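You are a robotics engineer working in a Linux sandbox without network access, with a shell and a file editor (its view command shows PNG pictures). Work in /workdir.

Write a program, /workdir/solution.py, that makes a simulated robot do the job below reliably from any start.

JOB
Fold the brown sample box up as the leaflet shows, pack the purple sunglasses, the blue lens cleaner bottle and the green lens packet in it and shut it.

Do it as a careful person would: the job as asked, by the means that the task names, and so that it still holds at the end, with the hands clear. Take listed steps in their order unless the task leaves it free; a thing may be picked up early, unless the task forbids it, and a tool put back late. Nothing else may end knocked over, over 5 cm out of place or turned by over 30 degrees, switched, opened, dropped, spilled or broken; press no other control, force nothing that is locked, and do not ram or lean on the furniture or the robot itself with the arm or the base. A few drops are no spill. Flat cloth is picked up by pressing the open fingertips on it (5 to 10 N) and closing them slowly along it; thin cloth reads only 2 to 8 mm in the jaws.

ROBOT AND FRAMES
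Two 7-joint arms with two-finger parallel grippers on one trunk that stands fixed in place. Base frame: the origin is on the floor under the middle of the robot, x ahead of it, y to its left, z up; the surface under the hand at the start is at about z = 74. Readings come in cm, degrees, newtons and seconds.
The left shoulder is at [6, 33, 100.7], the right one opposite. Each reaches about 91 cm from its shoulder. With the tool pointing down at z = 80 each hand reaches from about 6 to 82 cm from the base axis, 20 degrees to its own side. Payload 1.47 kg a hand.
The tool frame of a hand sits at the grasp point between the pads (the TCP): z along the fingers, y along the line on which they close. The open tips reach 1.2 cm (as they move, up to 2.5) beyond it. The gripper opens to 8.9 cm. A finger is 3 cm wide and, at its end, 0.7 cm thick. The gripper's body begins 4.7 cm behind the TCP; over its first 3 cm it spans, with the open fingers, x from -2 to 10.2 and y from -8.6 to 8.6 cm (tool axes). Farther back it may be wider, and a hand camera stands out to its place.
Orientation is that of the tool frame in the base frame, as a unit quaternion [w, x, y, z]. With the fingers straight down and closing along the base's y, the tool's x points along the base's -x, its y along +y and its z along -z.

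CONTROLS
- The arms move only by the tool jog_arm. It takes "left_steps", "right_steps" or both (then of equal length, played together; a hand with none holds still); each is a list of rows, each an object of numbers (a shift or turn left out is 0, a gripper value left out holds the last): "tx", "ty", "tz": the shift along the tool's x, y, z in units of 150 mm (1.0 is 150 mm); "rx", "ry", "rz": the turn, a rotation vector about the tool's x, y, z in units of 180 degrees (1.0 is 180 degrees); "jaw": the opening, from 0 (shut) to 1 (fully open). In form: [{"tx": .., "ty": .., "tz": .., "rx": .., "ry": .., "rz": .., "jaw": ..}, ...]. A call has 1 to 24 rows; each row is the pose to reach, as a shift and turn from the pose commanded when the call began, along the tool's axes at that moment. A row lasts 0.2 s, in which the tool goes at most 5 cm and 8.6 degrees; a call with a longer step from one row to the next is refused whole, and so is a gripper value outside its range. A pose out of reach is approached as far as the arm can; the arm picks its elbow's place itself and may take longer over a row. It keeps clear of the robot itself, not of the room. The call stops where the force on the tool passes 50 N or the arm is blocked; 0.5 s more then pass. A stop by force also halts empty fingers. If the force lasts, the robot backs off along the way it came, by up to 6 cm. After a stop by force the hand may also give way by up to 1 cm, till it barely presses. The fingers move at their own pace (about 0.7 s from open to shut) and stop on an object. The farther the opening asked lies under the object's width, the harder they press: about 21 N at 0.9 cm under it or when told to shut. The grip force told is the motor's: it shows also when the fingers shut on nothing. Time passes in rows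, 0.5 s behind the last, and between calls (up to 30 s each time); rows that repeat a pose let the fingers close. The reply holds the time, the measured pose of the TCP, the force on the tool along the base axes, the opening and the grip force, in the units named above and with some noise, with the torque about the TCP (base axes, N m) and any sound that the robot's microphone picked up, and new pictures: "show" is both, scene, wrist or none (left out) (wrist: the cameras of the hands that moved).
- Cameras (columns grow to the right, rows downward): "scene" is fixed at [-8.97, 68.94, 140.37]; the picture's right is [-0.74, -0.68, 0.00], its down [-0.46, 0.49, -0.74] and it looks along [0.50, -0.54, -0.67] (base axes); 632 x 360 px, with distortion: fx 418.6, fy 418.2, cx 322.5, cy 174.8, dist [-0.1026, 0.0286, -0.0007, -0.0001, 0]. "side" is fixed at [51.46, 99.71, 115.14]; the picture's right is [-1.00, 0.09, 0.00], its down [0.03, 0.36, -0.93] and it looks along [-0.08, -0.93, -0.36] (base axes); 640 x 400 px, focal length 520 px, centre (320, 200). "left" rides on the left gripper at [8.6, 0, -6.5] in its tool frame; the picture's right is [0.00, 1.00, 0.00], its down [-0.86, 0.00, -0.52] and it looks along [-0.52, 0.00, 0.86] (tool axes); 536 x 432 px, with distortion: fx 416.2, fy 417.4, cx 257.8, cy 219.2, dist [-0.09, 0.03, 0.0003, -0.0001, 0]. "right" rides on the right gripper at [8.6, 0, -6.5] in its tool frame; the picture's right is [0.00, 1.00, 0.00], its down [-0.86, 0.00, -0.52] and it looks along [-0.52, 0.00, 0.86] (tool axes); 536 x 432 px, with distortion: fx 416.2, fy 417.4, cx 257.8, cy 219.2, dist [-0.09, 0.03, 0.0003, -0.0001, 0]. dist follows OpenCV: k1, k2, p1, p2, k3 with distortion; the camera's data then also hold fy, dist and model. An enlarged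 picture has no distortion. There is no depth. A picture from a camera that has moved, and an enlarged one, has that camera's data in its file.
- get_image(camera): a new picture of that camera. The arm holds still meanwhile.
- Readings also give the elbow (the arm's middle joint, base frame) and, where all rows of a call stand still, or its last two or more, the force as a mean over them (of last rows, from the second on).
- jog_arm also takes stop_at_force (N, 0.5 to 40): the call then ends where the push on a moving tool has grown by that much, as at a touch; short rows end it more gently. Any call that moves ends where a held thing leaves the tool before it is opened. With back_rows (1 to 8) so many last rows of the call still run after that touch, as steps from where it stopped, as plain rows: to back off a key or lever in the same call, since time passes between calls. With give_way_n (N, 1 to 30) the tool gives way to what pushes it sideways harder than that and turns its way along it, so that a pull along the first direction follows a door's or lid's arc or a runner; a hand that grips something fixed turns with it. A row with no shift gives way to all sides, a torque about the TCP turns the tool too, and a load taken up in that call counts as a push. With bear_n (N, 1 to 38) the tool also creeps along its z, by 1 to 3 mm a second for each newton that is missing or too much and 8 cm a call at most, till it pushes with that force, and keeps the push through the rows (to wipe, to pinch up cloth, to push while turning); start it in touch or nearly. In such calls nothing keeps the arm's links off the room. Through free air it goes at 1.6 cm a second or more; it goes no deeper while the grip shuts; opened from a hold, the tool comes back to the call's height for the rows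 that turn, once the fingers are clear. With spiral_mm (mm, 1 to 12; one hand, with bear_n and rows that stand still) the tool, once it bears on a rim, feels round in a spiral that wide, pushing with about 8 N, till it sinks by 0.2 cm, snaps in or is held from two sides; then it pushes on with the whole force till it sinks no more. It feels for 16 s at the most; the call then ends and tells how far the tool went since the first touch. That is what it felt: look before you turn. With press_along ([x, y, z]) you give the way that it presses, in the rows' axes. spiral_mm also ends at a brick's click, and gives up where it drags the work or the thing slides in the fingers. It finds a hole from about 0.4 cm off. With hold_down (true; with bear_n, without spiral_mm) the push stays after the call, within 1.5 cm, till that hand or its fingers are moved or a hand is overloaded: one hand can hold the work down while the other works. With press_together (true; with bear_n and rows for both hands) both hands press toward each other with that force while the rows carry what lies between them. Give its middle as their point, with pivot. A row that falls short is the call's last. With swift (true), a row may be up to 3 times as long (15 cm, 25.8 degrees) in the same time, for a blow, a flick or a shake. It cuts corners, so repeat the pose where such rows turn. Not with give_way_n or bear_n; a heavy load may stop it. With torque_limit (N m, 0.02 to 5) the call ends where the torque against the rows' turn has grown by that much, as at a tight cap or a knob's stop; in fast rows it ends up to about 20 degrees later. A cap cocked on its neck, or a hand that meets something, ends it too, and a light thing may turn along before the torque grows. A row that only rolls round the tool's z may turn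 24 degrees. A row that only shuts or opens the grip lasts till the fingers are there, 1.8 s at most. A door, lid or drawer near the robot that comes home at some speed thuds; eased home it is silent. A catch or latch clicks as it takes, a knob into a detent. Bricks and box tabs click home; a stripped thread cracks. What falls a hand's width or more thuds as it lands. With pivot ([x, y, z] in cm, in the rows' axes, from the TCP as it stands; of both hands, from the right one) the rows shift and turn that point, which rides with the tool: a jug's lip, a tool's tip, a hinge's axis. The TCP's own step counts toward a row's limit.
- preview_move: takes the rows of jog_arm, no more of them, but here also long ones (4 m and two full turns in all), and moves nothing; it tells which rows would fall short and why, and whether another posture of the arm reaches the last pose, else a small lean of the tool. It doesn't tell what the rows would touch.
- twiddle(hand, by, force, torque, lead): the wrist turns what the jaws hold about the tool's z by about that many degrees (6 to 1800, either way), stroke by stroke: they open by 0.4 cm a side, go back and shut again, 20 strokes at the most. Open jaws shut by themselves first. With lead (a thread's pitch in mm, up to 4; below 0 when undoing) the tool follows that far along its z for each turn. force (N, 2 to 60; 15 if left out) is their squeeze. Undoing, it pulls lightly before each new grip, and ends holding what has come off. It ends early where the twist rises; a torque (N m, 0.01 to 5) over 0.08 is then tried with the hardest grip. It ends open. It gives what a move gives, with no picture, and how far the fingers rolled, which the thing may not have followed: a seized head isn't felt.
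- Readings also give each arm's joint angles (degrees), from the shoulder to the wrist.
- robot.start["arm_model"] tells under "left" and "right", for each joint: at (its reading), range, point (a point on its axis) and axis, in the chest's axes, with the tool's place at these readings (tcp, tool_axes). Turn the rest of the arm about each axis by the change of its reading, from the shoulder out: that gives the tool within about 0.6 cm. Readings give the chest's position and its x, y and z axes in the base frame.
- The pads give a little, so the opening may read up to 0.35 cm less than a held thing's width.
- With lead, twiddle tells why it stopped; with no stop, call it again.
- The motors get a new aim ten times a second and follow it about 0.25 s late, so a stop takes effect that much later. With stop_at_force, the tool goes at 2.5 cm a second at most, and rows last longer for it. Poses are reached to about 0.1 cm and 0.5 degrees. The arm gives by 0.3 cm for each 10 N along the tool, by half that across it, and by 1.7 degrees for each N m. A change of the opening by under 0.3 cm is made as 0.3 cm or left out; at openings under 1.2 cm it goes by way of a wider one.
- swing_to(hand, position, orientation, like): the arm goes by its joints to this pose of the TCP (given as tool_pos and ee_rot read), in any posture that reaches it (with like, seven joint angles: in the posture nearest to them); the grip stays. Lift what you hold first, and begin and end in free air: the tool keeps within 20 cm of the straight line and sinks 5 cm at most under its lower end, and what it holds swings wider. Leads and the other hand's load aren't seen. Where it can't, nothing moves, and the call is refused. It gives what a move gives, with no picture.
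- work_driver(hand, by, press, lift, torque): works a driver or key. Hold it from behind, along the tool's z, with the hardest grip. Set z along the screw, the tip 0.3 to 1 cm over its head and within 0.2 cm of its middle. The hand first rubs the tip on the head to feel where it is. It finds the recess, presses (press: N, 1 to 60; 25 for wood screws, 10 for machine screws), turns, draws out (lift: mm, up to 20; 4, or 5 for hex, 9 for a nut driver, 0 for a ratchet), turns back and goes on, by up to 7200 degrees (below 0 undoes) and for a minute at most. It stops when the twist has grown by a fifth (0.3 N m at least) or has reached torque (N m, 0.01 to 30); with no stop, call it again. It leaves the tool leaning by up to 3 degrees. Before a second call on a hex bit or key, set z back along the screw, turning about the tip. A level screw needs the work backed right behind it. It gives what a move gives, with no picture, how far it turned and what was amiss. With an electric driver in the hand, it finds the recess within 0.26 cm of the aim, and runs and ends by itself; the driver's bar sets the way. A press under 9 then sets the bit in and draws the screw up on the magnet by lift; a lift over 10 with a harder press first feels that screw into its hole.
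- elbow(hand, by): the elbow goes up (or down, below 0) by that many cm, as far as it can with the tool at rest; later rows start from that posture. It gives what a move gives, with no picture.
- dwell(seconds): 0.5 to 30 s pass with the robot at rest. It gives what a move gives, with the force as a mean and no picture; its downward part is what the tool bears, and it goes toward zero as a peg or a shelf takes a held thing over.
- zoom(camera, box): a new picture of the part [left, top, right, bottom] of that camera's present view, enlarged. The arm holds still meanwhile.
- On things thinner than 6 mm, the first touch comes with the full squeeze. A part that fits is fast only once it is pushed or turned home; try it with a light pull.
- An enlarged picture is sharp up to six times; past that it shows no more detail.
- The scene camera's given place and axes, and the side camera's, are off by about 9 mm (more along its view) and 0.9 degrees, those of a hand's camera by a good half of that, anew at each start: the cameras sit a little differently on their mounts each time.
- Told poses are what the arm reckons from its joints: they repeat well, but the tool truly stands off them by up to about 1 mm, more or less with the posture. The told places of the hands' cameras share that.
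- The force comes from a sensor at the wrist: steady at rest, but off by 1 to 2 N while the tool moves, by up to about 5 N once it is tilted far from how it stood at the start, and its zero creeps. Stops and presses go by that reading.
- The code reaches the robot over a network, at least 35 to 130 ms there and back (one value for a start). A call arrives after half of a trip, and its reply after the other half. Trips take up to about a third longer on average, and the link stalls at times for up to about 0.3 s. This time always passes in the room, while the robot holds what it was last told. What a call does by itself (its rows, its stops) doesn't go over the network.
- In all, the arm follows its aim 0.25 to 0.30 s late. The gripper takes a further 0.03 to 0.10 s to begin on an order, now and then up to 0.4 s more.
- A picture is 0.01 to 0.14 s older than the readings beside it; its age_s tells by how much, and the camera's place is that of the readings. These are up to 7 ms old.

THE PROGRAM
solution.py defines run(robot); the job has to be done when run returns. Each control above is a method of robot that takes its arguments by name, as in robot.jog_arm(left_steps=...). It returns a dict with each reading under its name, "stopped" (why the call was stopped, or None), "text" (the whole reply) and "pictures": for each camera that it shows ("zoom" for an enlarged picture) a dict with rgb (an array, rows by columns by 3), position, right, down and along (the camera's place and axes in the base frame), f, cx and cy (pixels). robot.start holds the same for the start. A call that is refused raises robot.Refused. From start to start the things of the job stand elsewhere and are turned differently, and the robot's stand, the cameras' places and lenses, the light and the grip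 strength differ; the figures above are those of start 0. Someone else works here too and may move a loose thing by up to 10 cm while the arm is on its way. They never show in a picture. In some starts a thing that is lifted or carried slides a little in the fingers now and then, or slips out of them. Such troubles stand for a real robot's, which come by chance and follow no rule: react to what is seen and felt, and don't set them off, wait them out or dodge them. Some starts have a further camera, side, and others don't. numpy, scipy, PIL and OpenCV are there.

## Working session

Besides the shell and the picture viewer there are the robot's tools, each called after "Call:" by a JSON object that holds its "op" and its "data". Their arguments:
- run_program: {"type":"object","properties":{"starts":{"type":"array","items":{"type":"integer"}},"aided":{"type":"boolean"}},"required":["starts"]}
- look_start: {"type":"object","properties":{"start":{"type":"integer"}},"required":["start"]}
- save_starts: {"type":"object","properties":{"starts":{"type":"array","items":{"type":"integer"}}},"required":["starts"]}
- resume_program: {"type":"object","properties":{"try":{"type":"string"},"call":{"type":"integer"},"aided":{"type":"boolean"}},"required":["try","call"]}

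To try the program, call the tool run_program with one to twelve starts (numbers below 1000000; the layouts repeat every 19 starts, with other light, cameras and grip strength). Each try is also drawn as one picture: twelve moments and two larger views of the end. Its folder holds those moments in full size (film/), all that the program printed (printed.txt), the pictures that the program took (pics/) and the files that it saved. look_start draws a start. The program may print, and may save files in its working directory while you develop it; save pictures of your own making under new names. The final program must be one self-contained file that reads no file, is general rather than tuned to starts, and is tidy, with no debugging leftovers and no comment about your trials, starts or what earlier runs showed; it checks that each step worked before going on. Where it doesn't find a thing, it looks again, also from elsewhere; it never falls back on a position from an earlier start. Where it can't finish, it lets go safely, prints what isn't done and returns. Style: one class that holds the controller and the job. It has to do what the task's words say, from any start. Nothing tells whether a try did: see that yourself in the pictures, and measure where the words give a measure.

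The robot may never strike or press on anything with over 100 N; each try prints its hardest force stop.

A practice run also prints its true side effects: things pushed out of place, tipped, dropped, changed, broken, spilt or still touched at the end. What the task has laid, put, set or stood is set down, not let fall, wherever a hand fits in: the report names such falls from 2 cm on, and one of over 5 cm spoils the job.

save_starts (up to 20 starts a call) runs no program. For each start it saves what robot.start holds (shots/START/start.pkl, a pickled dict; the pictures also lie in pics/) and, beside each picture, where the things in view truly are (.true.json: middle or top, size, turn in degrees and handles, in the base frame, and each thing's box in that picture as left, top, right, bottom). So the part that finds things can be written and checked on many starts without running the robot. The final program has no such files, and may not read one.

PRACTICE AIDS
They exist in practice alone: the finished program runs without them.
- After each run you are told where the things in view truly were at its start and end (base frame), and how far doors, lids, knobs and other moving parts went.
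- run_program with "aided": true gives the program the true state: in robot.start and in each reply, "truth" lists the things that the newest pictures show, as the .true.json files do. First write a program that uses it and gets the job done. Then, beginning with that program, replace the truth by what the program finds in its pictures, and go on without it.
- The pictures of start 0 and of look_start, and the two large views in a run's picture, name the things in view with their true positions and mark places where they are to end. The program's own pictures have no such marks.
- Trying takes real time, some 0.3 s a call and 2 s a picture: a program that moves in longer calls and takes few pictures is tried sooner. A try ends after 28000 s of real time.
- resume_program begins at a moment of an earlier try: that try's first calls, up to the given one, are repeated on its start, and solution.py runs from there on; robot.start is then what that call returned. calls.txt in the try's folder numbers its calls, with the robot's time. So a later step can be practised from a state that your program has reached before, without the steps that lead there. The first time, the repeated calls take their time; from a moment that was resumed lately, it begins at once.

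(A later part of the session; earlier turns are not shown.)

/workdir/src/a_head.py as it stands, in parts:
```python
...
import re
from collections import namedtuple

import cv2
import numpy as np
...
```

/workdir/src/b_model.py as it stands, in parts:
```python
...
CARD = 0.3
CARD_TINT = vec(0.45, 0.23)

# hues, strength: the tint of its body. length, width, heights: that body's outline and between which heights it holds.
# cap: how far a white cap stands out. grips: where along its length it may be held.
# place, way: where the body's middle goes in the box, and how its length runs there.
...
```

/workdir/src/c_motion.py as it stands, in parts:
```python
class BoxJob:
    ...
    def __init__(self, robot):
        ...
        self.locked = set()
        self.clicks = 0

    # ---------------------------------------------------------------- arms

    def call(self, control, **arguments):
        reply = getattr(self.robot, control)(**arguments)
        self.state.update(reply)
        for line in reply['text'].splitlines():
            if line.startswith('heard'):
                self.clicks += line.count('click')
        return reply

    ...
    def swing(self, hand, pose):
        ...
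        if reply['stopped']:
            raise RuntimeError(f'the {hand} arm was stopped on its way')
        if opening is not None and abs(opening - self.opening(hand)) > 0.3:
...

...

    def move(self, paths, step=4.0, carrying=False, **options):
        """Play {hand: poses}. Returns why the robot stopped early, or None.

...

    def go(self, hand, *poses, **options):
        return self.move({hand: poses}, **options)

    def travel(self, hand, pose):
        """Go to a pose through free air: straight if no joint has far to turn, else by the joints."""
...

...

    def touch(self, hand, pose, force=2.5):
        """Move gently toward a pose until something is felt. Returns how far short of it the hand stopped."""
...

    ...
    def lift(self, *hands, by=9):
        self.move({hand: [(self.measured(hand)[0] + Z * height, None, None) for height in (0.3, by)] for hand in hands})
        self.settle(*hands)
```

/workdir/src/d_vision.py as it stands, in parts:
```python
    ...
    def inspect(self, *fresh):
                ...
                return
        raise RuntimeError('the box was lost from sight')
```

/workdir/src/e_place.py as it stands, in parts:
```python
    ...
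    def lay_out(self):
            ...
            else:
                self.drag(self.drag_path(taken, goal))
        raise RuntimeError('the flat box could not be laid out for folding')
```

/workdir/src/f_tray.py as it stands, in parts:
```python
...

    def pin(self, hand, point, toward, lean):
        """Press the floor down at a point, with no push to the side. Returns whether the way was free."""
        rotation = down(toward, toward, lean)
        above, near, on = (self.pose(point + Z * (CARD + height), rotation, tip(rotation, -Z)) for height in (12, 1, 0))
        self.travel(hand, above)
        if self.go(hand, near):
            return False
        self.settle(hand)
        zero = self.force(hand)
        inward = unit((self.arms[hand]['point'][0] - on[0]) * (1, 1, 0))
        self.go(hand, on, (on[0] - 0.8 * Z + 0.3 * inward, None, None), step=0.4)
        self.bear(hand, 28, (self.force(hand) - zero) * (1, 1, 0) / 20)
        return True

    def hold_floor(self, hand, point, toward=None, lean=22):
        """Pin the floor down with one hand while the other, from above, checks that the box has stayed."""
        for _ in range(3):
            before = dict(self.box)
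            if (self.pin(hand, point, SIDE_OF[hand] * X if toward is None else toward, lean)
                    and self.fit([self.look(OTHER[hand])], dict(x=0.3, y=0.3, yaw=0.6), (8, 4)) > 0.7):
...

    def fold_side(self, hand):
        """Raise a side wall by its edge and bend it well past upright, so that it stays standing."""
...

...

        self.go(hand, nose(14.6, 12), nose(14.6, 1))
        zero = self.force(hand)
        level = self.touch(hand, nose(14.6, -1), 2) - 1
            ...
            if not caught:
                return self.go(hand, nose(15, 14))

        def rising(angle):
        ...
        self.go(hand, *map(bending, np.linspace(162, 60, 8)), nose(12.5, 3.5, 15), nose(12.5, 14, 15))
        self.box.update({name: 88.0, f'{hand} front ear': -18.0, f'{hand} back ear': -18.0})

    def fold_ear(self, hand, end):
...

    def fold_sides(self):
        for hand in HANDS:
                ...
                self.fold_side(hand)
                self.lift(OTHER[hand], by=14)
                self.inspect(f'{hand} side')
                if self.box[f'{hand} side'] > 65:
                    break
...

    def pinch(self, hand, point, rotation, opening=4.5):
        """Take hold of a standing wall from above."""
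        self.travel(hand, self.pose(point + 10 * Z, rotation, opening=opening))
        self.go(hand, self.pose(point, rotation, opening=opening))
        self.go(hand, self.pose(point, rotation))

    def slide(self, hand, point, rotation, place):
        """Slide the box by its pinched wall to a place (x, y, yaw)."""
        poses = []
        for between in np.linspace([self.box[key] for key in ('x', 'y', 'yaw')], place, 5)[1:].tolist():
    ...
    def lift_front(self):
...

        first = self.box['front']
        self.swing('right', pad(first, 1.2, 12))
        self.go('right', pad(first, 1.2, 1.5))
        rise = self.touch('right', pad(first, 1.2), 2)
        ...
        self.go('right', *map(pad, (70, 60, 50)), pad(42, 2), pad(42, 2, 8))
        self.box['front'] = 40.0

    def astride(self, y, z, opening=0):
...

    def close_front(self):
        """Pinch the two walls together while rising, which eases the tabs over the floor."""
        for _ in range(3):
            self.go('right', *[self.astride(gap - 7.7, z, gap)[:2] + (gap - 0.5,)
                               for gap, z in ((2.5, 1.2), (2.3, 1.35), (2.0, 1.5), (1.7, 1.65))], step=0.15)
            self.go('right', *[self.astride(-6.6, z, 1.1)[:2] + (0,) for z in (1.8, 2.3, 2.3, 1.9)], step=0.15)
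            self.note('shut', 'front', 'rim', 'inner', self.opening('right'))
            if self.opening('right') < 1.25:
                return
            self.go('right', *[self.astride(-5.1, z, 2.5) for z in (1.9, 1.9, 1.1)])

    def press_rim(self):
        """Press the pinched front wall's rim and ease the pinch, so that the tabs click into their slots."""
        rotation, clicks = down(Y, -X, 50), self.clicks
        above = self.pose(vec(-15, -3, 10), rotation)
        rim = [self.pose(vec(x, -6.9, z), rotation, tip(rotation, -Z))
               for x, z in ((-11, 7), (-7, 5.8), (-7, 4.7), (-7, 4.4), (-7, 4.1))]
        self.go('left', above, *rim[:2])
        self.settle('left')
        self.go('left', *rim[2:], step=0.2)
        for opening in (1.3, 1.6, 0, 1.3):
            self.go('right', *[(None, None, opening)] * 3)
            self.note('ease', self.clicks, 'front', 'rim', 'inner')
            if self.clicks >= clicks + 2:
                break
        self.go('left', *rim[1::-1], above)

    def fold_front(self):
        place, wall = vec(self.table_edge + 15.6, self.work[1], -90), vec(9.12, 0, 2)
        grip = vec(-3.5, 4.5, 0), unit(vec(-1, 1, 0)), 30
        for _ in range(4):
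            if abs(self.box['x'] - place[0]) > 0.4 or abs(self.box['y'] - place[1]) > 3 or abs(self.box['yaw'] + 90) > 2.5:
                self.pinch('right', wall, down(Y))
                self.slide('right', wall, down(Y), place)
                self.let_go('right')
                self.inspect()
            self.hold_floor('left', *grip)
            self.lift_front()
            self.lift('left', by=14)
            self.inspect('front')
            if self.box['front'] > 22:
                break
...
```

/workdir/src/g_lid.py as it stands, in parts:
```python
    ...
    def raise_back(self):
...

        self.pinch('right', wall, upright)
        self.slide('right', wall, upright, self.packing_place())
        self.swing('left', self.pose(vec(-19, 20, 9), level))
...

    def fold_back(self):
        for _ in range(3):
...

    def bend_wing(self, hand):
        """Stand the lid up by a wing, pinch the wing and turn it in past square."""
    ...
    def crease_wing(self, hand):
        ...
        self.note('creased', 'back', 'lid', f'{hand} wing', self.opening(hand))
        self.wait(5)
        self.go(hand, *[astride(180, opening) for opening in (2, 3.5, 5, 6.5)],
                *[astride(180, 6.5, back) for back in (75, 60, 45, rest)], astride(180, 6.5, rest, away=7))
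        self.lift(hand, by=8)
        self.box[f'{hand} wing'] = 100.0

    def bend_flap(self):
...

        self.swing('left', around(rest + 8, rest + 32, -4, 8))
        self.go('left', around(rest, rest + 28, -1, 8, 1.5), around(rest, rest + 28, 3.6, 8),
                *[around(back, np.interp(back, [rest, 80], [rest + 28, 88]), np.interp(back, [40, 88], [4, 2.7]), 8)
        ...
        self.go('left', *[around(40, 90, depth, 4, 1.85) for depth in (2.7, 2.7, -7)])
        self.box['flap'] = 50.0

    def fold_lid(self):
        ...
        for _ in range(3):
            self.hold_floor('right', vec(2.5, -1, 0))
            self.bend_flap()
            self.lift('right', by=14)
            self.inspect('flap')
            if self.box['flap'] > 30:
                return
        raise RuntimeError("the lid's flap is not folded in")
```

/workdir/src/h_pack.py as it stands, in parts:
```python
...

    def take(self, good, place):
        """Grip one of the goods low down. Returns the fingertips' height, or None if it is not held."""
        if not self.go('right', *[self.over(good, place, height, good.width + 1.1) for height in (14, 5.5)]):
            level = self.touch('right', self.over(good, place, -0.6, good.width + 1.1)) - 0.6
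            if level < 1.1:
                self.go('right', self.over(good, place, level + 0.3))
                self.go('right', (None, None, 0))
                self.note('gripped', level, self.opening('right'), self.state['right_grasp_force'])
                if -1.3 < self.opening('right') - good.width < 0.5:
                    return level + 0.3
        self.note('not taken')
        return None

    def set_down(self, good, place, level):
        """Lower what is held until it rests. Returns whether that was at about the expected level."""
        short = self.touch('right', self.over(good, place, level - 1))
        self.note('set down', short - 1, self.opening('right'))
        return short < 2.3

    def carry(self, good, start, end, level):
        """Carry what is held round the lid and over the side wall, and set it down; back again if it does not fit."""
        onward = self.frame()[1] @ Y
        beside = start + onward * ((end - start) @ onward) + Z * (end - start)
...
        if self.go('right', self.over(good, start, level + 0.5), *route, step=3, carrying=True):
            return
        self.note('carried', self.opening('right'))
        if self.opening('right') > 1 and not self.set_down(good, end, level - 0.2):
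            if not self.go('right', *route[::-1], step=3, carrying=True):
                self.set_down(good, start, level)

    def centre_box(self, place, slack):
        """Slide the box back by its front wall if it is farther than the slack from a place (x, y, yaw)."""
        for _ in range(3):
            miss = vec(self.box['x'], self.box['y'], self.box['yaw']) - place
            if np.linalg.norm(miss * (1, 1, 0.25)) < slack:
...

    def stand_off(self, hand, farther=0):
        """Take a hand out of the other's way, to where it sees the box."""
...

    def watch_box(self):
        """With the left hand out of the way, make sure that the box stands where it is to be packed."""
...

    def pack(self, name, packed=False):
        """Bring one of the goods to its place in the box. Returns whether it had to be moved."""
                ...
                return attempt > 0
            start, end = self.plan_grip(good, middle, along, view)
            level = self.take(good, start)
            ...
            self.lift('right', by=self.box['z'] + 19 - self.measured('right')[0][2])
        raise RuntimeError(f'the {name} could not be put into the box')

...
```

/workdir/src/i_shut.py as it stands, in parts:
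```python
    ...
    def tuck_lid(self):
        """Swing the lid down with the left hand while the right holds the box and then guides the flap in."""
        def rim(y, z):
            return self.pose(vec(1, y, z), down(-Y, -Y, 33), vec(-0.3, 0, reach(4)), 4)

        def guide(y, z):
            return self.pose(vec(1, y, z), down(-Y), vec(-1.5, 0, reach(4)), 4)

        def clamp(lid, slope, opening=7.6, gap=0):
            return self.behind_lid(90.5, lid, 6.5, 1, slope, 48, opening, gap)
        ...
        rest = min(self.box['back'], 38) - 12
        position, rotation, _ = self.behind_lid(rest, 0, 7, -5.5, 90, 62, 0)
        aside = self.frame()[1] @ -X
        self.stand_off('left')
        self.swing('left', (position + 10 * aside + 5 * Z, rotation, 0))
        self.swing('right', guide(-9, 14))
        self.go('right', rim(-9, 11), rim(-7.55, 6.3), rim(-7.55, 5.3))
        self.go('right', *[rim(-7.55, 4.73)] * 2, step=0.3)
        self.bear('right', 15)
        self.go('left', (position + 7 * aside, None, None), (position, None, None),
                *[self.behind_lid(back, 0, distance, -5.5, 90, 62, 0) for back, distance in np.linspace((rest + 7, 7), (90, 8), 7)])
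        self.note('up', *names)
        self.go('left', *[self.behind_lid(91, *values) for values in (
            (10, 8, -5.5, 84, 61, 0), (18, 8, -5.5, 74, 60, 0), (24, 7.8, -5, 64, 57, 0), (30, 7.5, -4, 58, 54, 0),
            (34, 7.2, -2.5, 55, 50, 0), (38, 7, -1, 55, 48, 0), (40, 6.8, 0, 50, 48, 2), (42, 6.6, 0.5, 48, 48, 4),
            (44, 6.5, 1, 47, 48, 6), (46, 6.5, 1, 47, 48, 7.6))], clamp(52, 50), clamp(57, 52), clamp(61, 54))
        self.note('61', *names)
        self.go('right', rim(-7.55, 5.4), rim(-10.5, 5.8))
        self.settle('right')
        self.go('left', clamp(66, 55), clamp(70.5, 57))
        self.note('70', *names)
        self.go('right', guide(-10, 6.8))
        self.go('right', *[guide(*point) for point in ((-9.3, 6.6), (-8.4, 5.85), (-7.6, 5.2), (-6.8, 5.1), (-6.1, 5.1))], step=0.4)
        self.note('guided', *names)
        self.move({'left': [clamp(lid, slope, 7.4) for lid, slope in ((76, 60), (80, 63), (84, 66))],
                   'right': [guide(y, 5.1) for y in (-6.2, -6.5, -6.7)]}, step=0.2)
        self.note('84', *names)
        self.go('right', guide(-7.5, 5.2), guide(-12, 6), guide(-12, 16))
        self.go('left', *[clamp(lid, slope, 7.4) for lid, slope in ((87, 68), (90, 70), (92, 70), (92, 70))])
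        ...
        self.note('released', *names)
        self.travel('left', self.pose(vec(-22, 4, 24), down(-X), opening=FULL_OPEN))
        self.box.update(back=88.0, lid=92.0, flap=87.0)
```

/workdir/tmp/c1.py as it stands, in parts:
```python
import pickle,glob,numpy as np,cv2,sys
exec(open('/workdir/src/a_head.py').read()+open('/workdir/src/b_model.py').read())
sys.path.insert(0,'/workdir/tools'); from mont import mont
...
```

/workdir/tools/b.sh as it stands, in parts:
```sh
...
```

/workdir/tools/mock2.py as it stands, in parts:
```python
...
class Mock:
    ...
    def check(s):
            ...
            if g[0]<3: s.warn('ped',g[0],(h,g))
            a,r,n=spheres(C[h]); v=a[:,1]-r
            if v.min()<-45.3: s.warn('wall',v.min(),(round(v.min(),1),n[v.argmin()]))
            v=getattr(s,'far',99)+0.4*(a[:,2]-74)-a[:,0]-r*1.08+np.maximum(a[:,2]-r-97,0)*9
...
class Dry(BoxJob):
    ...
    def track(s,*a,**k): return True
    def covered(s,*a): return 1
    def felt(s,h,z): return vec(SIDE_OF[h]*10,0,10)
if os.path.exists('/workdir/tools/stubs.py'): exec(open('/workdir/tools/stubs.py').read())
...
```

```bash
cd /workdir && cp -r src dev/src_049 && python3 - <<'E'
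import re
def edit(path,*pairs):
    s=open(path).read()
    for a,b in pairs:
        if isinstance(a,tuple):
            i=s.index(a[0]); j=s.index(a[1],i) if a[1] else len(s); s=s[:i]+b+s[j:]
        else:
            assert s.count(a)==1,(path,a,s.count(a)); s=s.replace(a,b)
    open(path,'w').write(s)
open('tools/ed.py','w').write('''def edit(path,*pairs):
    s=open('/workdir/src/'+path).read()
    for a,b in pairs:
        if isinstance(a,tuple):
            i=s.index(a[0]); j=s.index(a[1],i) if a[1] else len(s); s=s[:i]+b+s[j:]
        else:
            assert s.count(a)==1,(path,a,s.count(a)); s=s.replace(a,b)
    open('/workdir/src/'+path,'w').write(s)
''')
edit('src/c_motion.py',
("        self.clicks = 0\n","        self.clicks = 0\n        self.carrying = False\n"),
("""        reply = getattr(self.robot, control)(**arguments)
""","""        try:
            reply = getattr(self.robot, control)(**arguments)
        except self.robot.Refused as refusal:
            raise RuntimeError(f'{control} was refused: {refusal}') from None
"""),
("""            raise RuntimeError(f'the {hand} arm was stopped on its way')""","""            raise RuntimeError(reply['stopped'])"""),
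(("    def move(self","    def go(self"),'''    def move(self, paths, step=4.0, **options):
        """Play {hand: poses}. Returns whether a touch that was asked for ended it; any other stop is trouble.

        Card that springs off a finger stops the robot like a dropped thing; unless carrying, it goes on.
        """
        rows, restarts = self.rows(paths, step), 0
        while any(rows.values()):
            batch = {hand: rows[hand][:24] for hand in rows}
            reply = self.call('jog_arm', **options, **{hand + '_steps': self.steps(hand, batch[hand]) for hand in rows})
            stopped, done = reply['stopped'], 24
            if not (stopped or 'bear_n' in options or 'short' in reply['text']):
                self.aim.update({hand: batch[hand][-1][:2] for hand in rows})
                rows = {hand: rows[hand][done:] for hand in rows}
                continue
            self.settle(*rows)
            row = re.search(r'row (\\d+)', stopped or '')
            if row and 'held thing' in stopped and not self.carrying and restarts < 3:
                done, restarts = int(row.group(1)) - 1, restarts + 1
            elif stopped and 'stop_at_force' in options and 'held thing' not in stopped:
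                return True
            elif stopped:
                raise RuntimeError(stopped)
            elif 'bear_n' not in options and any(np.linalg.norm(self.aim[hand][0] - batch[hand][-1][0]) > 1.5 for hand in rows):
                raise RuntimeError('a place was out of reach')
            lead = self.rows({hand: rows[hand][done:done + 1] for hand in rows}, step)
            rows = {hand: lead[hand] + rows[hand][done + 1:] for hand in rows}
        return False

'''),
("""    def travel(self""",'''    def ease(self, hand, *poses):
        """Move slowly through a space that is only thought to be free."""
        if self.go(hand, *poses, stop_at_force=10):
            raise RuntimeError(f'the {hand} hand met something on its way')

    def travel(self'''),
("""        self.settle(*hands)
""",'''        self.settle(*hands)

    def withdraw(self):
        """Set down what is carried, let go of everything and take both hands up."""
        self.settle(*HANDS)
        if self.carrying:
            with suppress(RuntimeError):
                position, rotation = self.aim['right']
                self.touch('right', (vec(*position[:2], self.box['z'] + 2), rotation, None))
            self.carrying = False
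        for hand in ('right', 'left'):
            position, rotation = self.aim[hand]
            back = position - 7 * rotation[:, 2]
            if position[2] < self.box['z'] + 22:
                with suppress(RuntimeError):
                    self.go(hand, (None, None, min(self.opening(hand) + 1.2, FULL_OPEN)))
                    self.go(hand, (back, None, None), (vec(*back[:2], self.box['z'] + 24), None, None), step=1.5)

    def attempt(self, action, *arguments):
        """Try an action, and withdraw if it meets trouble. Returns whether it ran to its end."""
        try:
            action(*arguments)
        except RuntimeError as trouble:
            print(f'{action.__name__} is broken off: {trouble}')
            self.note(f'TROUBLE {action.__name__} {trouble}')
            self.withdraw()
            return False
        return True
'''))
edit('src/a_head.py',("from collections import namedtuple\n","from collections import namedtuple\nfrom contextlib import suppress\n"))
edit('src/d_vision.py',("""        raise RuntimeError('the box was lost from sight')
""",'''        raise RuntimeError('the box was lost from sight')

    def confirm(self, hand):
        """Check with one hand's camera that the box stands where it is thought to, and correct that a little."""
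        before = dict(self.box)
        if self.fit([self.look(hand)], dict(x=0.3, y=0.3, yaw=0.6), (8, 4)) < 0.7:
            self.box = before
            raise RuntimeError('the box has moved')

    def achieve(self, goals, action, *arguments):
        """Repeat an action until the cameras show each panel in goals folded past its angle."""
        for _ in range(5):
            self.attempt(action, *arguments)
            self.inspect(*goals)
            short = [name for name, angle in goals.items() if self.box[name] < angle]
            if not short:
                return
        raise RuntimeError(f'the {short[0]} does not stay folded')
'''))
edit('src/e_place.py',("                self.drag(self.drag_path(taken, goal))","                self.attempt(self.drag, self.drag_path(taken, goal))"))
edit('src/f_tray.py',
(("    def pin(self","    def fold_side("),'''    def pin(self, hand, point, toward, lean):
        """Press the floor down at a point, with no push to the side."""
        rotation = down(toward, toward, lean)
        above, near, close, on = (self.pose(point + Z * (CARD + height), rotation, tip(rotation, -Z)) for height in (12, 5.5, 1, 0))
        self.travel(hand, above)
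        self.go(hand, near)
        self.ease(hand, close)
        self.settle(hand)
        zero = self.force(hand)
        inward = unit((self.arms[hand]['point'][0] - on[0]) * (1, 1, 0))
        self.go(hand, on, (on[0] - 0.8 * Z + 0.3 * inward, None, None), step=0.4)
        self.bear(hand, 28, (self.force(hand) - zero) * (1, 1, 0) / 20)

    def hold_floor(self, hand, point, toward=None, lean=22):
        """Pin the floor down with one hand while the other, from above, checks that the box has stayed."""
        self.pin(hand, point, SIDE_OF[hand] * X if toward is None else toward, lean)
        self.confirm(OTHER[hand])

'''),
("""        self.go(hand, nose(14.6, 12), nose(14.6, 1))
""","""        self.hold_floor(OTHER[hand], -3.9 * outward, lean=15)
        self.go(hand, nose(14.6, 12), nose(14.6, 1))
"""),
("""                return self.go(hand, nose(15, 14))
""","""                raise RuntimeError(f'the finger slid over the edge of the {name}')
"""),
("""        self.box.update({name: 88.0, f'{hand} front ear': -18.0, f'{hand} back ear': -18.0})
""","""        self.lift(OTHER[hand], by=14)
        self.box.update({name: 88.0, f'{hand} front ear': -18.0, f'{hand} back ear': -18.0})
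"""),
(("    def fold_sides(self)","    def pinch(self"),'''    def fold_ears(self, hand, goals):
        self.hold_floor(OTHER[hand], -3 * SIDE_OF[hand] * X)
        for name, angle in goals.items():
            if self.box[name] < angle:
                self.fold_ear(hand, name.split()[1])
        self.lift(*HANDS, by=10)

    def fold_sides(self):
        for hand in HANDS:
            self.achieve({f'{hand} side': 65}, self.fold_side, hand)
        for hand in HANDS:
            goals = {f'{hand} front ear': 76, f'{hand} back ear': 85}
            self.achieve(goals, self.fold_ears, hand, goals)

'''),
(("    def pinch(self","    def slide(self"),'''    def pinch(self, hand, point, rotation, opening=4.5):
        """Take hold of a standing wall from above while the other hand checks that the box has stayed."""
        self.travel(hand, self.pose(point + 10 * Z, rotation, opening=opening))
        self.go(hand, self.pose(vec(*point[:2], 5.7), rotation, opening=opening))
        self.ease(hand, self.pose(point, rotation, opening=opening))
        self.confirm(OTHER[hand])
        self.go(hand, self.pose(point, rotation))

'''),
("""        first = self.box['front']
        self.swing('right', pad(first, 1.2, 12))
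""","""        place, wall = vec(self.table_edge + 15.6, self.work[1], -90), vec(9.12, 0, 2)
        if abs(self.box['x'] - place[0]) > 0.4 or abs(self.box['y'] - place[1]) > 3 or abs(self.box['yaw'] + 90) > 2.5:
            self.stand_off('left', max(place[1] - self.box['y'], 0))
            self.pinch('right', wall, down(Y))
            self.slide('right', wall, down(Y), place)
            self.let_go('right')
            self.inspect()
        self.hold_floor('left', *FRONT_HOLD)
        first = self.box['front']
        self.swing('right', pad(first, 1.2, 12))
"""),
("""        self.box['front'] = 40.0
""","""        self.lift('left', by=14)
        self.box['front'] = 40.0
"""),
(("    def close_front(self)",None),'''    def close_front(self):
        """Pinch the two walls together while rising, which eases the tabs over the floor."""
        for _ in range(4):
            self.go('right', *[self.astride(gap - 7.7, z, gap)[:2] + (gap - 0.5,)
                               for gap, z in ((2.5, 1.2), (2.3, 1.35), (2.0, 1.5), (1.7, 1.65))], step=0.15)
            self.go('right', *[self.astride(-6.6, z, 1.1)[:2] + (0,) for z in (1.8, 2.3, 2.3, 1.9)], step=0.15)
            self.note('shut', 'front', 'rim', 'inner', self.opening('right'))
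            if self.opening('right') < 1.07:
                break
            self.loosen_front()
        if not 0.85 < self.opening('right') < 1.07:
            raise RuntimeError('the inner wall did not come to lie against the front wall')

    def loosen_front(self):
        self.go('right', *[self.astride(-5.1, z, 2.5) for z in (1.9, 1.9, 1.1)])

    def press_rim(self):
        """Press the pinched front wall's rim and ease the pinch. Returns whether both tabs clicked into their slots."""
        rotation, clicks = down(Y, -X, 50), self.clicks
        above = self.pose(vec(-15, -3, 10), rotation)
        rim = [self.pose(vec(x, -6.9, z), rotation, tip(rotation, -Z))
               for x, z in ((-11, 7), (-7, 5.8), (-7, 4.7), (-7, 4.4), (-7, 4.1))]
        self.go('left', above, rim[0])
        self.ease('left', rim[1])
        self.settle('left')
        self.go('left', *rim[2:], step=0.2)
        for opening in (1.3, 1.6, 0, 1.3):
            self.go('right', *[(None, None, opening)] * 3)
            self.note('ease', self.clicks, 'front', 'rim', 'inner')
            if self.clicks >= clicks + 2:
                break
        self.go('left', *rim[1::-1], above)

    def lock_front(self):
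        self.hold_floor('left', *FRONT_HOLD)
        clicks = self.clicks
        self.roll_front()
        for again in range(3):
            if again:
                self.pin('left', *FRONT_HOLD)
                self.loosen_front()
            self.close_front()
            self.lift('left')
            self.press_rim()
            if self.clicks >= clicks + 2:
                break
        self.let_go('right', 3.6)
        self.box.update(LOCKED)

    def fold_front(self):
        self.achieve({'front': 22}, self.lift_front)
        self.achieve({'front': 80}, self.lock_front)
        self.box.update(LOCKED)
        self.locked = set(LOCKED)

'''),
(" Returns whether both tabs clicked into their slots.",""),
("and ease the pinch.","and ease the pinch, so that the tabs click into their slots."))
edit('src/b_model.py',("CARD_TINT = vec(0.45, 0.23)\n","""CARD_TINT = vec(0.45, 0.23)
FRONT_HOLD = vec(-3.5, 4.5, 0), unit(vec(-1, 1, 0)), 30
LOCKED = dict.fromkeys(('front', 'rim', 'inner', 'left side', 'right side', 'left front ear', 'right front ear'), 89.5)
"""))
edit('src/g_lid.py',
("""        self.pinch('right', wall, upright)
""","""        self.stand_off('left', max(self.packing_place()[1] - self.box['y'], 0))
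        self.pinch('right', wall, upright)
"""),
(("    def fold_back(self)","    def bend_wing("),""),
("        self.wait(5)\n","        self.wait(2.5)\n"),
("self.box[f'{hand} wing'] = 100.0","self.box[f'{hand} wing'] = 96.0"),
("""        self.swing('left', around(rest + 8, rest + 32, -4, 8))
""","""        self.hold_floor('right', vec(2.5, -1, 0))
        self.swing('left', around(rest + 8, rest + 32, -4, 8))
"""),
(("        self.box['flap'] = 50.0\n",None),'''        self.lift('right', by=14)
        self.box['flap'] = 50.0

    def fold_wing(self, hand):
        self.hold_floor(OTHER[hand], vec(-2.5 * SIDE_OF[hand], -1, 0), lean=28)
        if self.box[f'{hand} wing'] < 35:
            self.bend_wing(hand)
        self.crease_wing(hand)
        self.lift(OTHER[hand], by=14)

    def fold_lid(self):
        self.achieve({'back': 28}, self.raise_back)
        for hand in ('right', 'left'):
            self.achieve({f'{hand} wing': 87}, self.fold_wing, hand)
        self.achieve({'flap': 30}, self.bend_flap)

'''))
edit('src/h_pack.py',
(("    def take(self","    def centre_box("),'''    def take(self, good, place):
        """Grip one of the goods low down. Returns the fingertips' height."""
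        self.go('right', *[self.over(good, place, height, good.width + 1.1) for height in (14, 5.7)])
        level = self.touch('right', self.over(good, place, -0.6, good.width + 1.1)) - 0.6
        if level > 1.1:
            raise RuntimeError('a finger came down on something')
        self.go('right', self.over(good, place, level + 0.3))
        self.go('right', (None, None, 0))
        self.note('gripped', level, self.opening('right'), self.state['right_grasp_force'])
        if not -1.3 < self.opening('right') - good.width < 0.5:
            raise RuntimeError('the grip missed')
        self.carrying = True
        return level + 0.3

    def set_down(self, good, place, level):
        """Lower what is held until it rests. Returns whether that was at about the expected level."""
        short = self.touch('right', self.over(good, place, level - 1))
        self.note('set down', short - 1, self.opening('right'))
        return short < 2.3

    def transfer(self, good, start, end):
        """Carry one of the goods round the lid and over the side wall, and set it down; back again if it does not fit."""
        level, onward = self.take(good, start), self.frame()[1] @ Y
        beside = start + onward * ((end - start) @ onward) + Z * (end - start)
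        route = [self.over(good, place, 10) for place in (*np.linspace(start, beside, 3), end)]
        self.go('right', self.over(good, start, level + 0.5), *route, step=3)
        self.note('carried', self.opening('right'))
        if self.opening('right') > 1 and not self.set_down(good, end, level - 0.2):
            self.go('right', *route[::-1], step=3)
            self.set_down(good, start, level)
        self.carrying = False
        self.go('right', (None, None, good.width + 0.8))
        self.lift('right', by=self.box['z'] + 19 - self.measured('right')[0][2])

'''),
(("    def centre_box(","    def pack(self"),'''    def fetch_box(self):
        """Slide the box back to the packing place by its front wall."""
        hand, wall, place = 'left' if self.box['y'] > 12 else 'right', vec(0, -7.08, 3.2), self.packing_place()
        self.stand_off(OTHER[hand], max((self.box['y'] - place[1]) * SIDE_OF[OTHER[hand]], 0))
        self.pinch(hand, wall, down(SIDE_OF[hand] * X), 3)
        self.slide(hand, wall, down(SIDE_OF[hand] * X), place)
        self.let_go(hand, 3)

    def watch_box(self):
        """With the left hand out of the way, make sure that the box stands at the packing place."""
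        for _ in range(5):
            miss = vec(self.box['x'], self.box['y'], self.box['yaw']) - self.packing_place()
            if np.linalg.norm(miss * (1, 1, 0.25)) > 2:
                self.attempt(self.fetch_box)
            else:
                self.stand_off('left')
                with suppress(RuntimeError):
                    return self.confirm('left')
            self.inspect()
        raise RuntimeError('the box could not be kept within reach')

'''),
(("            start, end = self.plan_grip","        raise RuntimeError(f'the {name} could not be put"),"""            self.attempt(self.transfer, good, *self.plan_grip(good, middle, along, view))
"""))
edit('src/c_motion.py',("    def touch(self",'''    def stand_off(self, hand, farther=0):
        """Take a hand out of the other's way, to where it sees the box."""
        self.travel(hand, self.pose(vec((25 + farther) * SIDE_OF[hand], 2, 26), down(SIDE_OF[hand] * X), opening=FULL_OPEN))

    def touch(self'''))
edit('src/i_shut.py',
(("        def rim(y, z):","        def clamp("),'''        def rim(y, z):
            return self.pose(vec(0, y, z), turn(Y, 25) @ down(-Y, -Y, 33), vec(-0.3, -0.6, reach(0)))

        def guide(y, z, x=1):
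            return self.pose(vec(x, y, z), down(-Y), vec(-1.5, 0, reach(4)), 4)

'''),
(("        self.stand_off('left')\n","        self.go('left', (position + 7 * aside"),'''        self.swing('right', rim(-9.5, 13))
        self.go('right', rim(-7.55, 6.5))
        self.ease('right', rim(-7.55, 5.3))
        self.go('right', *[rim(-7.55, 4.73)] * 2, step=0.3)
        self.bear('right', 15)
        self.confirm('left')
        position, rotation, _ = self.behind_lid(rest, 0, 7, -5.5, 90, 62, 0)
        aside = self.frame()[1] @ -X
        self.swing('left', (position + 10 * aside + 5 * Z, rotation, 0))
'''),
("""        position, rotation, _ = self.behind_lid(rest, 0, 7, -5.5, 90, 62, 0)
        aside = self.frame()[1] @ -X
        self.swing('right'""","        self.swing('right'"),
("guide(-12, 6), guide(-12, 16))","guide(-11, 6), guide(-11, 14, 9))"),
(("        self.travel('left', self.pose(vec(-22",None),'''        self.stand_off('left')
        self.box.update(back=88.0, lid=92.0, flap=87.0)

    def shut(self):
        for _ in range(4):
            self.watch_box()
            self.attempt(self.tuck_lid)
            self.inspect('back', 'lid')
            self.note('lid tip', on_lid(self.box['back'], self.box['lid'], 13.77)[0])
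            if self.box['back'] > 80 and on_lid(self.box['back'], self.box['lid'], 13.77)[0][2] < 6.2:
                return
        raise RuntimeError('the lid does not stay shut')

    # ---------------------------------------------------------------- the job

    def run(self):
        steps = [(self.lay_out, 'laying the flat box out'), (self.fold_sides, 'folding the side walls and their ears'),
                 (self.fold_front, 'locking the front wall'), (self.fold_lid, 'folding the back wall and the lid'),
                 (self.pack_goods, 'packing the sunglasses, the bottle and the packet'), (self.shut, 'shutting the lid')]
        for index, (step, _) in enumerate(steps):
            if not self.attempt(step):
                print('Not done:', '; '.join(what for _, what in steps[index:]))
                return
        print('The box is folded, packed and shut.')
'''))
E
cat > src/t3.py <<'E'
STAGES=('lay_out','fold_sides','fold_front','fold_lid','pack_goods','shut')
def main(d):
    for st in STAGES:
        d.tag=st; getattr(d,st)(); d.checkpoint(st)
    print('DONE')
E
cat > src/t4.py <<'E'
def main(d):
    d.restore('049_start2','pack'); d.settle(*HANDS)
    d.tag='shut'; d.shut(); d.checkpoint('shut')
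E
tools/b.sh t4; sed -i 's/if g\[0\]<2: s.warn(.gap/if g[0]<(5 if "sh" in g else 2): s.warn(\x27gap/; s/if .stop_at_force. in k: n=max(1,n\/\/2)/if k.get("stop_at_force",10)<10: n=max(1,n\/\/2)/; s/.touch. if .stop_at_force. in k else None/"touch" if k.get("stop_at_force",10)<10 else None/' tools/mock2.py; python3 - <<'E'
s=open('/workdir/tools/mock2.py').read()
s=s.replace("    def covered(s,*a): return 1\n","    def covered(s,*a): return 1\n    def close_front(s):\n        try: super().close_front()\n        except RuntimeError: pass\n    def attempt(s,a,*k): a(*k); return True\n")
open('/workdir/tools/mock2.py','w').write(s)
E
python3 -c "
import sys; sys.path.insert(0,'tools'); exec(open('tools/off.py').read()); R=turn(Y,25)@down(-Y,-Y,33); print(R, tip(R,-Z))"; python3 tools/mock2.py '39,21;36.5,21;39,12' 'd.box.update(back=39);d.stand_off("left");d.tuck_lid();d.inspect()'; python3 tools/mock2.py '36.5,24;45,16' fold_sides fold_front fold_lid
```

```text
[[-0.23 -0.91 -0.35]
 [-0.84  0.    0.54]
 [-0.49  0.42 -0.76]] [ 1.5  -0.6   2.48]
== 39,21 25 calls 46 s
   travel:377<stand_off:391 wall (np.float64(-45.9), np.str_('sh'))
   tuck_lid:1305 wall (np.float64(-45.9), np.str_('sh'))
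== 36.5,21 25 calls 46 s
   travel:377<stand_off:391 wall (np.float64(-45.9), np.str_('sh'))
   tuck_lid:1305 wall (np.float64(-45.9), np.str_('sh'))
   tuck_lid:1305 gap (3.7, 'sh', 'w3')
   tuck_lid:1306 gap (4.2, 'sh', 'w2')
   tuck_lid:1322 gap (3.8, 'sh', 'w2')
   tuck_lid:1324 gap (3.8, 'sh', 'w2')
   tuck_lid:1326 gap (3.6, 'sh', 'w2')
== 39,12 25 calls 47 s
   travel:377<stand_off:391 wall (np.float64(-45.9), np.str_('sh'))
   tuck_lid:1305 wall (np.float64(-45.9), np.str_('sh'))
== 36.5,24 238 calls 493 s
   travel:377<pin:766 wall (np.float64(-45.8), np.str_('sh'))
   fold_side:789<achieve:645 wall (np.float64(-45.4), np.str_('sh'))
   fold_side:812<achieve:645 wall (np.float64(-45.5), np.str_('sh'))
   fold_side:815<achieve:645 wall (np.float64(-45.9), np.str_('sh'))
   lift:409<fold_side:816 wall (np.float64(-45.9), np.str_('sh'))
   travel:377<inspect:629 wall (np.float64(-45.9), np.str_('sh'))
   pin:767<hold_floor:777 wall (np.float64(-45.3), np.str_('sh'))
   ease:369<pin:768 wall (np.float64(-45.3), np.str_('sh'))
   pin:772<hold_floor:777 wall (np.float64(-45.3), np.str_('sh'))
   bear:406<pin:773 wall (np.float64(-45.3), np.str_('sh'))
   fold_ear:836<fold_ears:848 wall (np.float64(-45.9), np.str_('sh'))
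   lift_front:895<achieve:645 gap (4.4, 'sh', 'body2')
   lift_front:896<achieve:645 gap (3.0, 'sh', 'w')
   touch:396<lift_front:897 gap (3.0, 'sh', 'w')
   lift_front:898<achieve:645 gap (3.0, 'sh', 'w')
   lift_front:900<achieve:645 gap (2.4, 'sh', 'w3')
   lift_front:900<achieve:645 ped ('right', (2.9, 'w3', 'ped'))
   lift_front:902<achieve:645 gap (2.2, 'sh', 'w3')
   lift_front:902<achieve:645 ped ('right', (2.8, 'w3', 'ped'))
   lift_front:904<achieve:645 gap (4.1, 'sh', 'w')
   lift_front:907<achieve:645 gap (4.2, 'sh', 'w')
   travel:377<inspect:629 gap (4.4, 'sh', 'body2')
   travel:375<inspect:629 gap (4.4, 'sh', 'body2')
   travel:375<roll_front:934 gap (2.8, 'sh', 'body2')
   travel:375<roll_front:934 ped ('right', (2.4, 'cam', 'ped'))
   roll_front:935<lock_front:978 gap (3.2, 'sh', 'body2')
   roll_front:935<lock_front:978 ped ('right', (2.4, 'cam', 'ped'))
   ease:369<press_rim:965 gap (1.8, 'f', 'cam')
   press_rim:973<lock_front:985 gap (1.8, 'f', 'cam')
   crease_wing:1067<fold_wing:1107 wall (np.float64(-45.4), np.str_('sh'))
   crease_wing:1068<fold_wing:1107 wall (np.float64(-45.4), np.str_('sh'))
   crease_wing:1074<fold_wing:1107 wall (np.float64(-45.4), np.str_('sh'))
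   lift:409<crease_wing:1076 wall (np.float64(-45.5), np.str_('sh'))
   lift:409<fold_wing:1108 wall (np.float64(-45.5), np.str_('sh'))
   travel:375<inspect:629 wall (np.float64(-45.5), np.str_('sh'))
== 45,16 239 calls 494 s
   travel:377<pin:766 wall (np.float64(-45.8), np.str_('sh'))
   fold_side:789<achieve:645 wall (np.float64(-45.6), np.str_('sh'))
   touch:396<fold_side:791 wall (np.float64(-45.5), np.str_('sh'))
   fold_side:792<achieve:645 wall (np.float64(-45.5), np.str_('sh'))
   fold_side:795<achieve:645 wall (np.float64(-45.5), np.str_('sh'))
   fold_side:798<achieve:645 wall (np.float64(-45.4), np.str_('sh'))
   fold_side:801<achieve:645 wall (np.float64(-45.5), np.str_('sh'))
   fold_side:812<achieve:645 wall (np.float64(-45.8), np.str_('sh'))
   fold_side:815<achieve:645 wall (np.float64(-46.0), np.str_('sh'))
   lift:409<fold_side:816 wall (np.float64(-46.0), np.str_('sh'))
   travel:377<inspect:629 wall (np.float64(-46.0), np.str_('sh'))
   pin:767<hold_floor:777 wall (np.float64(-45.6), np.str_('sh'))
   ease:369<pin:768 wall (np.float64(-45.6), np.str_('sh'))
   pin:772<hold_floor:777 wall (np.float64(-45.6), np.str_('sh'))
   bear:406<pin:773 wall (np.float64(-45.6), np.str_('sh'))
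   fold_ear:836<fold_ears:848 wall (np.float64(-45.9), np.str_('sh'))
   fold_ear:838<fold_ears:848 wall (np.float64(-45.5), np.str_('sh'))
   fold_ear:841<fold_ears:848 wall (np.float64(-45.6), np.str_('sh'))
   lift:409<fold_ears:849 wall (np.float64(-45.6), np.str_('sh'))
   lift_front:895<achieve:645 gap (1.4, 'fo1', 'w3')
   lift_front:907<achieve:645 gap (1.3, 'fo1', 'w3')
   lift:409<lift_front:908 gap (1.5, 'fo1', 'w3')
   ease:369<press_rim:965 gap (1.8, 'f', 'cam')
   press_rim:973<lock_front:985 gap (1.8, 'f', 'cam')
   bend_wing:1042<fold_wing:1106 wall (np.float64(-45.5), np.str_('sh'))
   bend_wing:1043<fold_wing:1106 wall (np.float64(-45.4), np.str_('sh'))
   crease_wing:1067<fold_wing:1107 wall (np.float64(-45.7), np.str_('sh'))
   crease_wing:1068<fold_wing:1107 wall (np.float64(-45.7), np.str_('sh'))
   crease_wing:1074<fold_wing:1107 wall (np.float64(-45.6), np.str_('sh'))
   lift:409<crease_wing:1076 wall (np.float64(-45.7), np.str_('sh'))
   lift:409<fold_wing:1108 wall (np.float64(-45.7), np.str_('sh'))
   travel:375<inspect:629 wall (np.float64(-45.7), np.str_('sh'))
```

```bash
cd /workdir && python3 - <<'E'
exec(open('tools/ed.py').read())
edit('f_tray.py',("place, wall = vec(self.table_edge + 15.6, self.work[1], -90), vec(9.12, 0, 2)","place, wall = vec(self.table_edge + 15.6, np.clip(18, self.work[1] - 3, self.work[1]), -90), vec(9.12, 0, 2)"),
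("abs(self.box['y'] - place[1]) > 3 or","abs(self.box['y'] - place[1]) > 2 or"))
s=open('tools/mock2.py').read()
s=s.replace("v=a[:,1]-r\n","v=a[:,1]-r+np.where((n=='sh')|(n=='up1'),9,0)\n").replace("(5 if","(3.5 if"); open('tools/mock2.py','w').write(s)
E
tools/b.sh t4; python3 tools/mock2.py '36.5,24' fold_front fold_lid
```

```text
== 36.5,24 170 calls 328 s
   lift_front:896<achieve:645 gap (3.2, 'sh', 'w3')
   touch:396<lift_front:897 gap (3.2, 'sh', 'w3')
   lift_front:898<achieve:645 gap (3.2, 'sh', 'w3')
   lift_front:900<achieve:645 gap (2.1, 'sh', 'w3')
   lift_front:902<achieve:645 gap (2.0, 'sh', 'w3')
   travel:375<roll_front:934 gap (3.4, 'sh', 'cam')
   ease:369<press_rim:965 gap (1.8, 'f', 'cam')
   press_rim:973<lock_front:985 gap (1.8, 'f', 'cam')
```

Call:
{"op": "resume_program", "data": {"try": "049_start2", "call": 326, "aided": true}}

```text
start 2: the program ran to its end; ended at 841 s after 112 calls; force stops 0; side effects: none; picture: runs/050_start2/film.png
truly, at the start (base frame, cm): brown sample box middle [40.7, 22.7, 74.1], turned -87.0 degrees; purple sunglasses middle [40.6, -3.6, 76.3], turned 30.0 degrees; brown sample box inside top [40.8, 22.7, 74.3], turned -87.0 degrees; blue lens cleaner bottle middle [40.7, -13.1, 75.6], turned 33.0 degrees; green lens packet middle [48.2, -9.0, 75.4], turned 24.0 degrees; goods tray middle [42.9, -7.9, 74.5], turned 29.0 degrees; purple sunglasses inner arm middle [39.8, -2.9, 75.2], turned to -0.0 degrees (shut 0.0, open 86.0); purple sunglasses outer arm middle [40.3, -2.6, 74.8], turned to 0.6 degrees (shut 0.0, open 86.0); brown sample box right side middle [41.2, 11.3, 74.1], turned to 0.0 degrees (shut 90.0, open 0.0); brown sample box back wall middle [50.3, 23.1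, 74.1], turned to -0.0 degrees (shut 90.0, open 0.0); brown sample box right back ear middle [50.8, 11.7, 74.1], turned to 0.0 degrees (shut 90.0, open 0.0); brown sample box front wall middle [31.0, 22.2, 74.1], turned to -0.0 degrees (shut 90.0, open 0.0); brown sample box right front ear middle [31.2, 10.8, 74.1], turned to -0.0 degrees (shut 90.0, open 0.0); brown sample box wall top middle [28.4, 22.1, 74.1], turned to -0.0 degrees (shut 90.0, open 0.0); brown sample box left side middle [40.2, 34.1, 74.1], turned to 0.0 degrees (shut 90.0, open 0.0); brown sample box inner wall middle [25.9, 22.0, 74.1], turned to 0.0 degrees (shut 90.0, open 0.0)
truly, at the end (base frame, cm): brown sample box middle [39.1, 20.4, 74.1], turned -91.0 degrees; purple sunglasses middle [36.4, 20.8, 76.1], turned -90.0 degrees; brown sample box inside top [39.2, 20.4, 74.3], turned -91.0 degrees; blue lens cleaner bottle middle [43.7, 23.1, 75.4], turned 179.0 degrees; green lens packet middle [42.2, 15.5, 75.2], turned 89.0 degrees; brown sample box right lid wing middle [39.3, 12.0, 76.7], turned to 100.0 degrees (shut 90.0, open 0.0); brown sample box left lid wing middle [39.7, 28.7, 76.7], turned to 100.5 degrees (shut 90.0, open 0.0); brown sample box right side middle [38.8, 11.2, 76.4], turned to 90.0 degrees (shut 90.0, open 0.0); brown sample box left side middle [39.3, 29.5, 76.4], turned to 90.3 degrees (shut 90.0, open 0.0); brown sample box right back ear middle [46.0, 13.6, 76.4], turned to 89.4 degrees (shut 90.0, open 0.0); brown sample box left back ear middle [46.3, 26.8, 76.4], turned to 89.4 degrees (shut 90.0, open 0.0); brown sample box lid middle [39.8, 20.4, 78.4], turned to 94.4 degrees (shut 90.0, open 0.0); brown sample box back wall middle [46.6, 20.2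, 76.4], turned to 87.4 degrees (shut 90.0, open 0.0); brown sample box wall top middle [32.0, 20.6, 78.7], turned to 90.4 degrees (shut 90.0, open 0.0); purple sunglasses inner arm middle [37.4, 21.1, 75.0], turned to -0.0 degrees (shut 0.0, open 86.0); brown sample box lid flap middle [32.8, 20.5, 76.4], turned to 85.2 degrees (shut 90.0, open 0.0)
truly, parts that move: purple sunglasses inner arm turns from 0 (shut) to 86 (open) degrees: -0 at the start, -0 to 0.1 on the way, -0 at the end; purple sunglasses outer arm turns from 0 (shut) to 86 (open) degrees: 0.6 at the start, 0.3 to 1 on the way, 0.7 at the end; brown sample box right side turns from 90 (shut) to 0 (open) degrees: 0 at the start, 0 to 90 on the way, 90 at the end; brown sample box back wall turns from 90 (shut) to 0 (open) degrees: -0 at the start, -0 to 90.7 on the way, 87.4 at the end; brown sample box right back ear turns from 90 (shut) to 0 (open) degrees: 0 at the start, 0 to 93.5 on the way, 89.4 at the end; brown sample box front wall turns from 90 (shut) to 0 (open) degrees: -0 at the start, -0 to 89.4 on the way, 89.4 at the end; brown sample box right front ear turns from 90 (shut) to 0 (open) degrees: -0 at the start, -0 to 89.6 on the way, 89.6 at the end; brown sample box wall top turns from 90 (shut) to 0 (open) degrees: -0 at the start, -0 to 90.5 on the way, 90.4 at the end
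RuntimeError('the lid does not stay shut')
```

```bash
cd /workdir && cut -c1-200 runs/050_start2/log.txt | head -60; python3 tools/pics.py '050*' 4 0.7 . ':8'
```

```text
  fit#0 1.00 e(0.01,0.08,-0.2) 
  fit#1 1.00 e(0.06,0.09,-0.4) 
12 t650 up back=39 lid=5 flap=50 lw=101 rw=100 L[0 1 0] R[ 3 -1 14] e(-0.04,0.09,0.6)
13 t654 61 back=91 lid=61 flap=50 lw=101 rw=100 L[-1  1  1] R[ 3 -1 15] e(-0.04,0.09,0.6)
15 t656 70 back=91 lid=70 flap=50 lw=101 rw=100 L[0 1 2] R[0 0 0] e(0.06,0.09,0.6)
17 t661 guided back=89 lid=69 flap=103 lw=101 rw=100 L[0 3 6] R[ 0 -3 -2] e(0.16,0.09,0.6)
18 t663 84 back=89 lid=83 flap=94 lw=101 rw=100 L[0 2 5] R[ 0 -1 -1] e(0.16,0.09,0.6)
20 t666 pressed back=87 lid=94 flap=86 lw=100 rw=100 L[ 0 -1  2] R[0 0 0] e(0.26,0.09,0.6)
21 t668 released back=87 lid=94 flap=86 lw=100 rw=100 L[0 0 0] R[0 0 0] e(0.26,0.09,0.6)
  fit#3 0.78 e(-0.06,0.08,0.3) back=87/87 lid=75/94 flap=83/86 lw=103/100 lbe=93/89 rw=101/100 rbe=94/89
28 t682 lid tip [ 0.  -5.5  8.9] L[0 0 0] R[0 0 0] e(-0.06,0.08,0.3)
  fit#4 1.00 e(-0.06,0.10,0.2) 
  fit#5 1.00 e(-0.02,0.10,0.1) 
40 t703 up back=87 lid=94 flap=86 lw=100 rw=100 L[0 0 0] R[ 5 -2 15] e(-0.02,0.10,0.1)
41 t707 61 back=87 lid=94 flap=86 lw=100 rw=100 L[0 0 0] R[ 5 -2 15] e(-0.02,0.10,0.1)
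43 t709 70 back=87 lid=94 flap=86 lw=100 rw=100 L[0 0 0] R[0 0 0] e(-0.02,0.10,0.1)
45 t714 guided back=87 lid=94 flap=86 lw=100 rw=100 L[0 0 0] R[0 0 0] e(-0.02,0.10,0.1)
46 t715 84 back=87 lid=94 flap=86 lw=100 rw=100 L[0 0 0] R[0 0 0] e(0.08,0.10,0.1)
48 t718 pressed back=87 lid=94 flap=86 lw=100 rw=100 L[1 0 2] R[0 0 0] e(0.08,0.10,0.1)
49 t720 released back=87 lid=94 flap=85 lw=100 rw=100 L[0 0 1] R[0 0 0] e(0.08,0.10,0.1)
  fit#7 0.78 e(-0.01,0.12,-0.0) back=87/87 lid=86/94 flap=87/85 lw=103/100 lbe=93/89 rw=101/100 rbe=94/89
56 t734 lid tip [ 0.  -6.   6.5] L[0 0 0] R[0 0 0] e(-0.01,0.12,-0.0)
  fit#8 0.92 e(-0.00,0.12,-0.0) 
  fit#9 0.90 e(0.04,0.08,-0.2) 
68 t755 up back=87 lid=94 flap=85 lw=100 rw=100 L[0 0 1] R[ 5 -2 15] e(-0.06,0.08,-0.2)
69 t759 61 back=87 lid=94 flap=85 lw=100 rw=100 L[0 0 0] R[ 4 -2 15] e(-0.06,0.08,-0.2)
71 t761 70 back=87 lid=94 flap=85 lw=100 rw=100 L[0 0 0] R[0 0 0] e(-0.06,0.08,-0.2)
73 t766 guided back=87 lid=94 flap=85 lw=100 rw=100 L[0 0 0] R[0 0 0] e(-0.06,0.08,-0.2)
74 t768 84 back=87 lid=94 flap=85 lw=100 rw=100 L[0 0 0] R[0 0 0] e(0.04,0.08,-0.2)
76 t771 pressed back=87 lid=94 flap=85 lw=100 rw=100 L[0 0 0] R[0 0 0] e(0.04,0.08,-0.2)
77 t773 released back=87 lid=94 flap=85 lw=100 rw=100 L[0 0 0] R[0 0 0] e(0.04,0.08,-0.2)
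  fit#11 0.77 e(0.04,0.15,-0.2) back=87/87 lid=73/94 flap=84/85 lw=104/100 lbe=93/89 rw=102/100 rbe=94/89
84 t787 lid tip [ 0.  -5.3  9.3] L[0 0 0] R[0 0 0] e(0.04,0.15,-0.2)
  fit#12 1.00 e(0.05,0.12,-0.2) 
  fit#13 1.00 e(0.01,0.06,-0.5) 
96 t810 up back=87 lid=94 flap=85 lw=100 rw=100 L[0 0 0] R[ 4 -1 14] e(0.01,0.06,0.5)
97 t814 61 back=87 lid=94 flap=85 lw=100 rw=100 L[0 0 0] R[ 4 -2 15] e(0.01,0.06,0.5)
99 t816 70 back=87 lid=94 flap=85 lw=100 rw=100 L[0 0 0] R[0 0 0] e(0.01,0.06,0.5)
101 t821 guided back=87 lid=94 flap=85 lw=100 rw=100 L[0 0 0] R[0 0 0] e(0.01,0.06,0.5)
102 t822 84 back=87 lid=94 flap=85 lw=100 rw=100 L[0 0 0] R[0 0 0] e(0.01,0.06,-0.5)
104 t826 pressed back=87 lid=94 flap=85 lw=100 rw=100 L[0 1 1] R[0 0 0] e(0.01,0.06,-0.5)
105 t827 released back=87 lid=94 flap=85 lw=100 rw=100 L[0 0 0] R[0 0 0] e(0.01,0.06,-0.5)
  fit#15 0.79 e(-0.07,0.09,-0.5) back=87/87 lid=74/94 flap=85/85 lw=106/100 lbe=93/89 rw=103/100 rbe=94/89
112 t841 lid tip [ 0.  -5.4  9.2] L[0 0 0] R[0 0 0] e(-0.07,0.09,-0.5)
Traceback (most recent call last):
  File "solution.py", line 1417, in run
    try: main(d)
         ~~~~^^^
  File "solution.py", line 1422, in main
    d.tag='shut'; d.shut(); d.checkpoint('shut')
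                  ~~~~~~^^
  File "solution.py", line 1348, in shut
    raise RuntimeError('the lid does not stay shut')
RuntimeError: the lid does not stay shut
Traceback (most recent call last):
  File "/workdir/tools/pics.py", line 11, in <module>
    if len(sys.argv)>5: s=eval('slice('+sys.argv[5]+')'); ims=ims[s]; ls=ls[s]
                          ~~~~^^^^^^^^^^^^^^^^^^^^^^^^^^
  File "<string>", line 1
    slice(:8)
          ^
SyntaxError: invalid syntax
```

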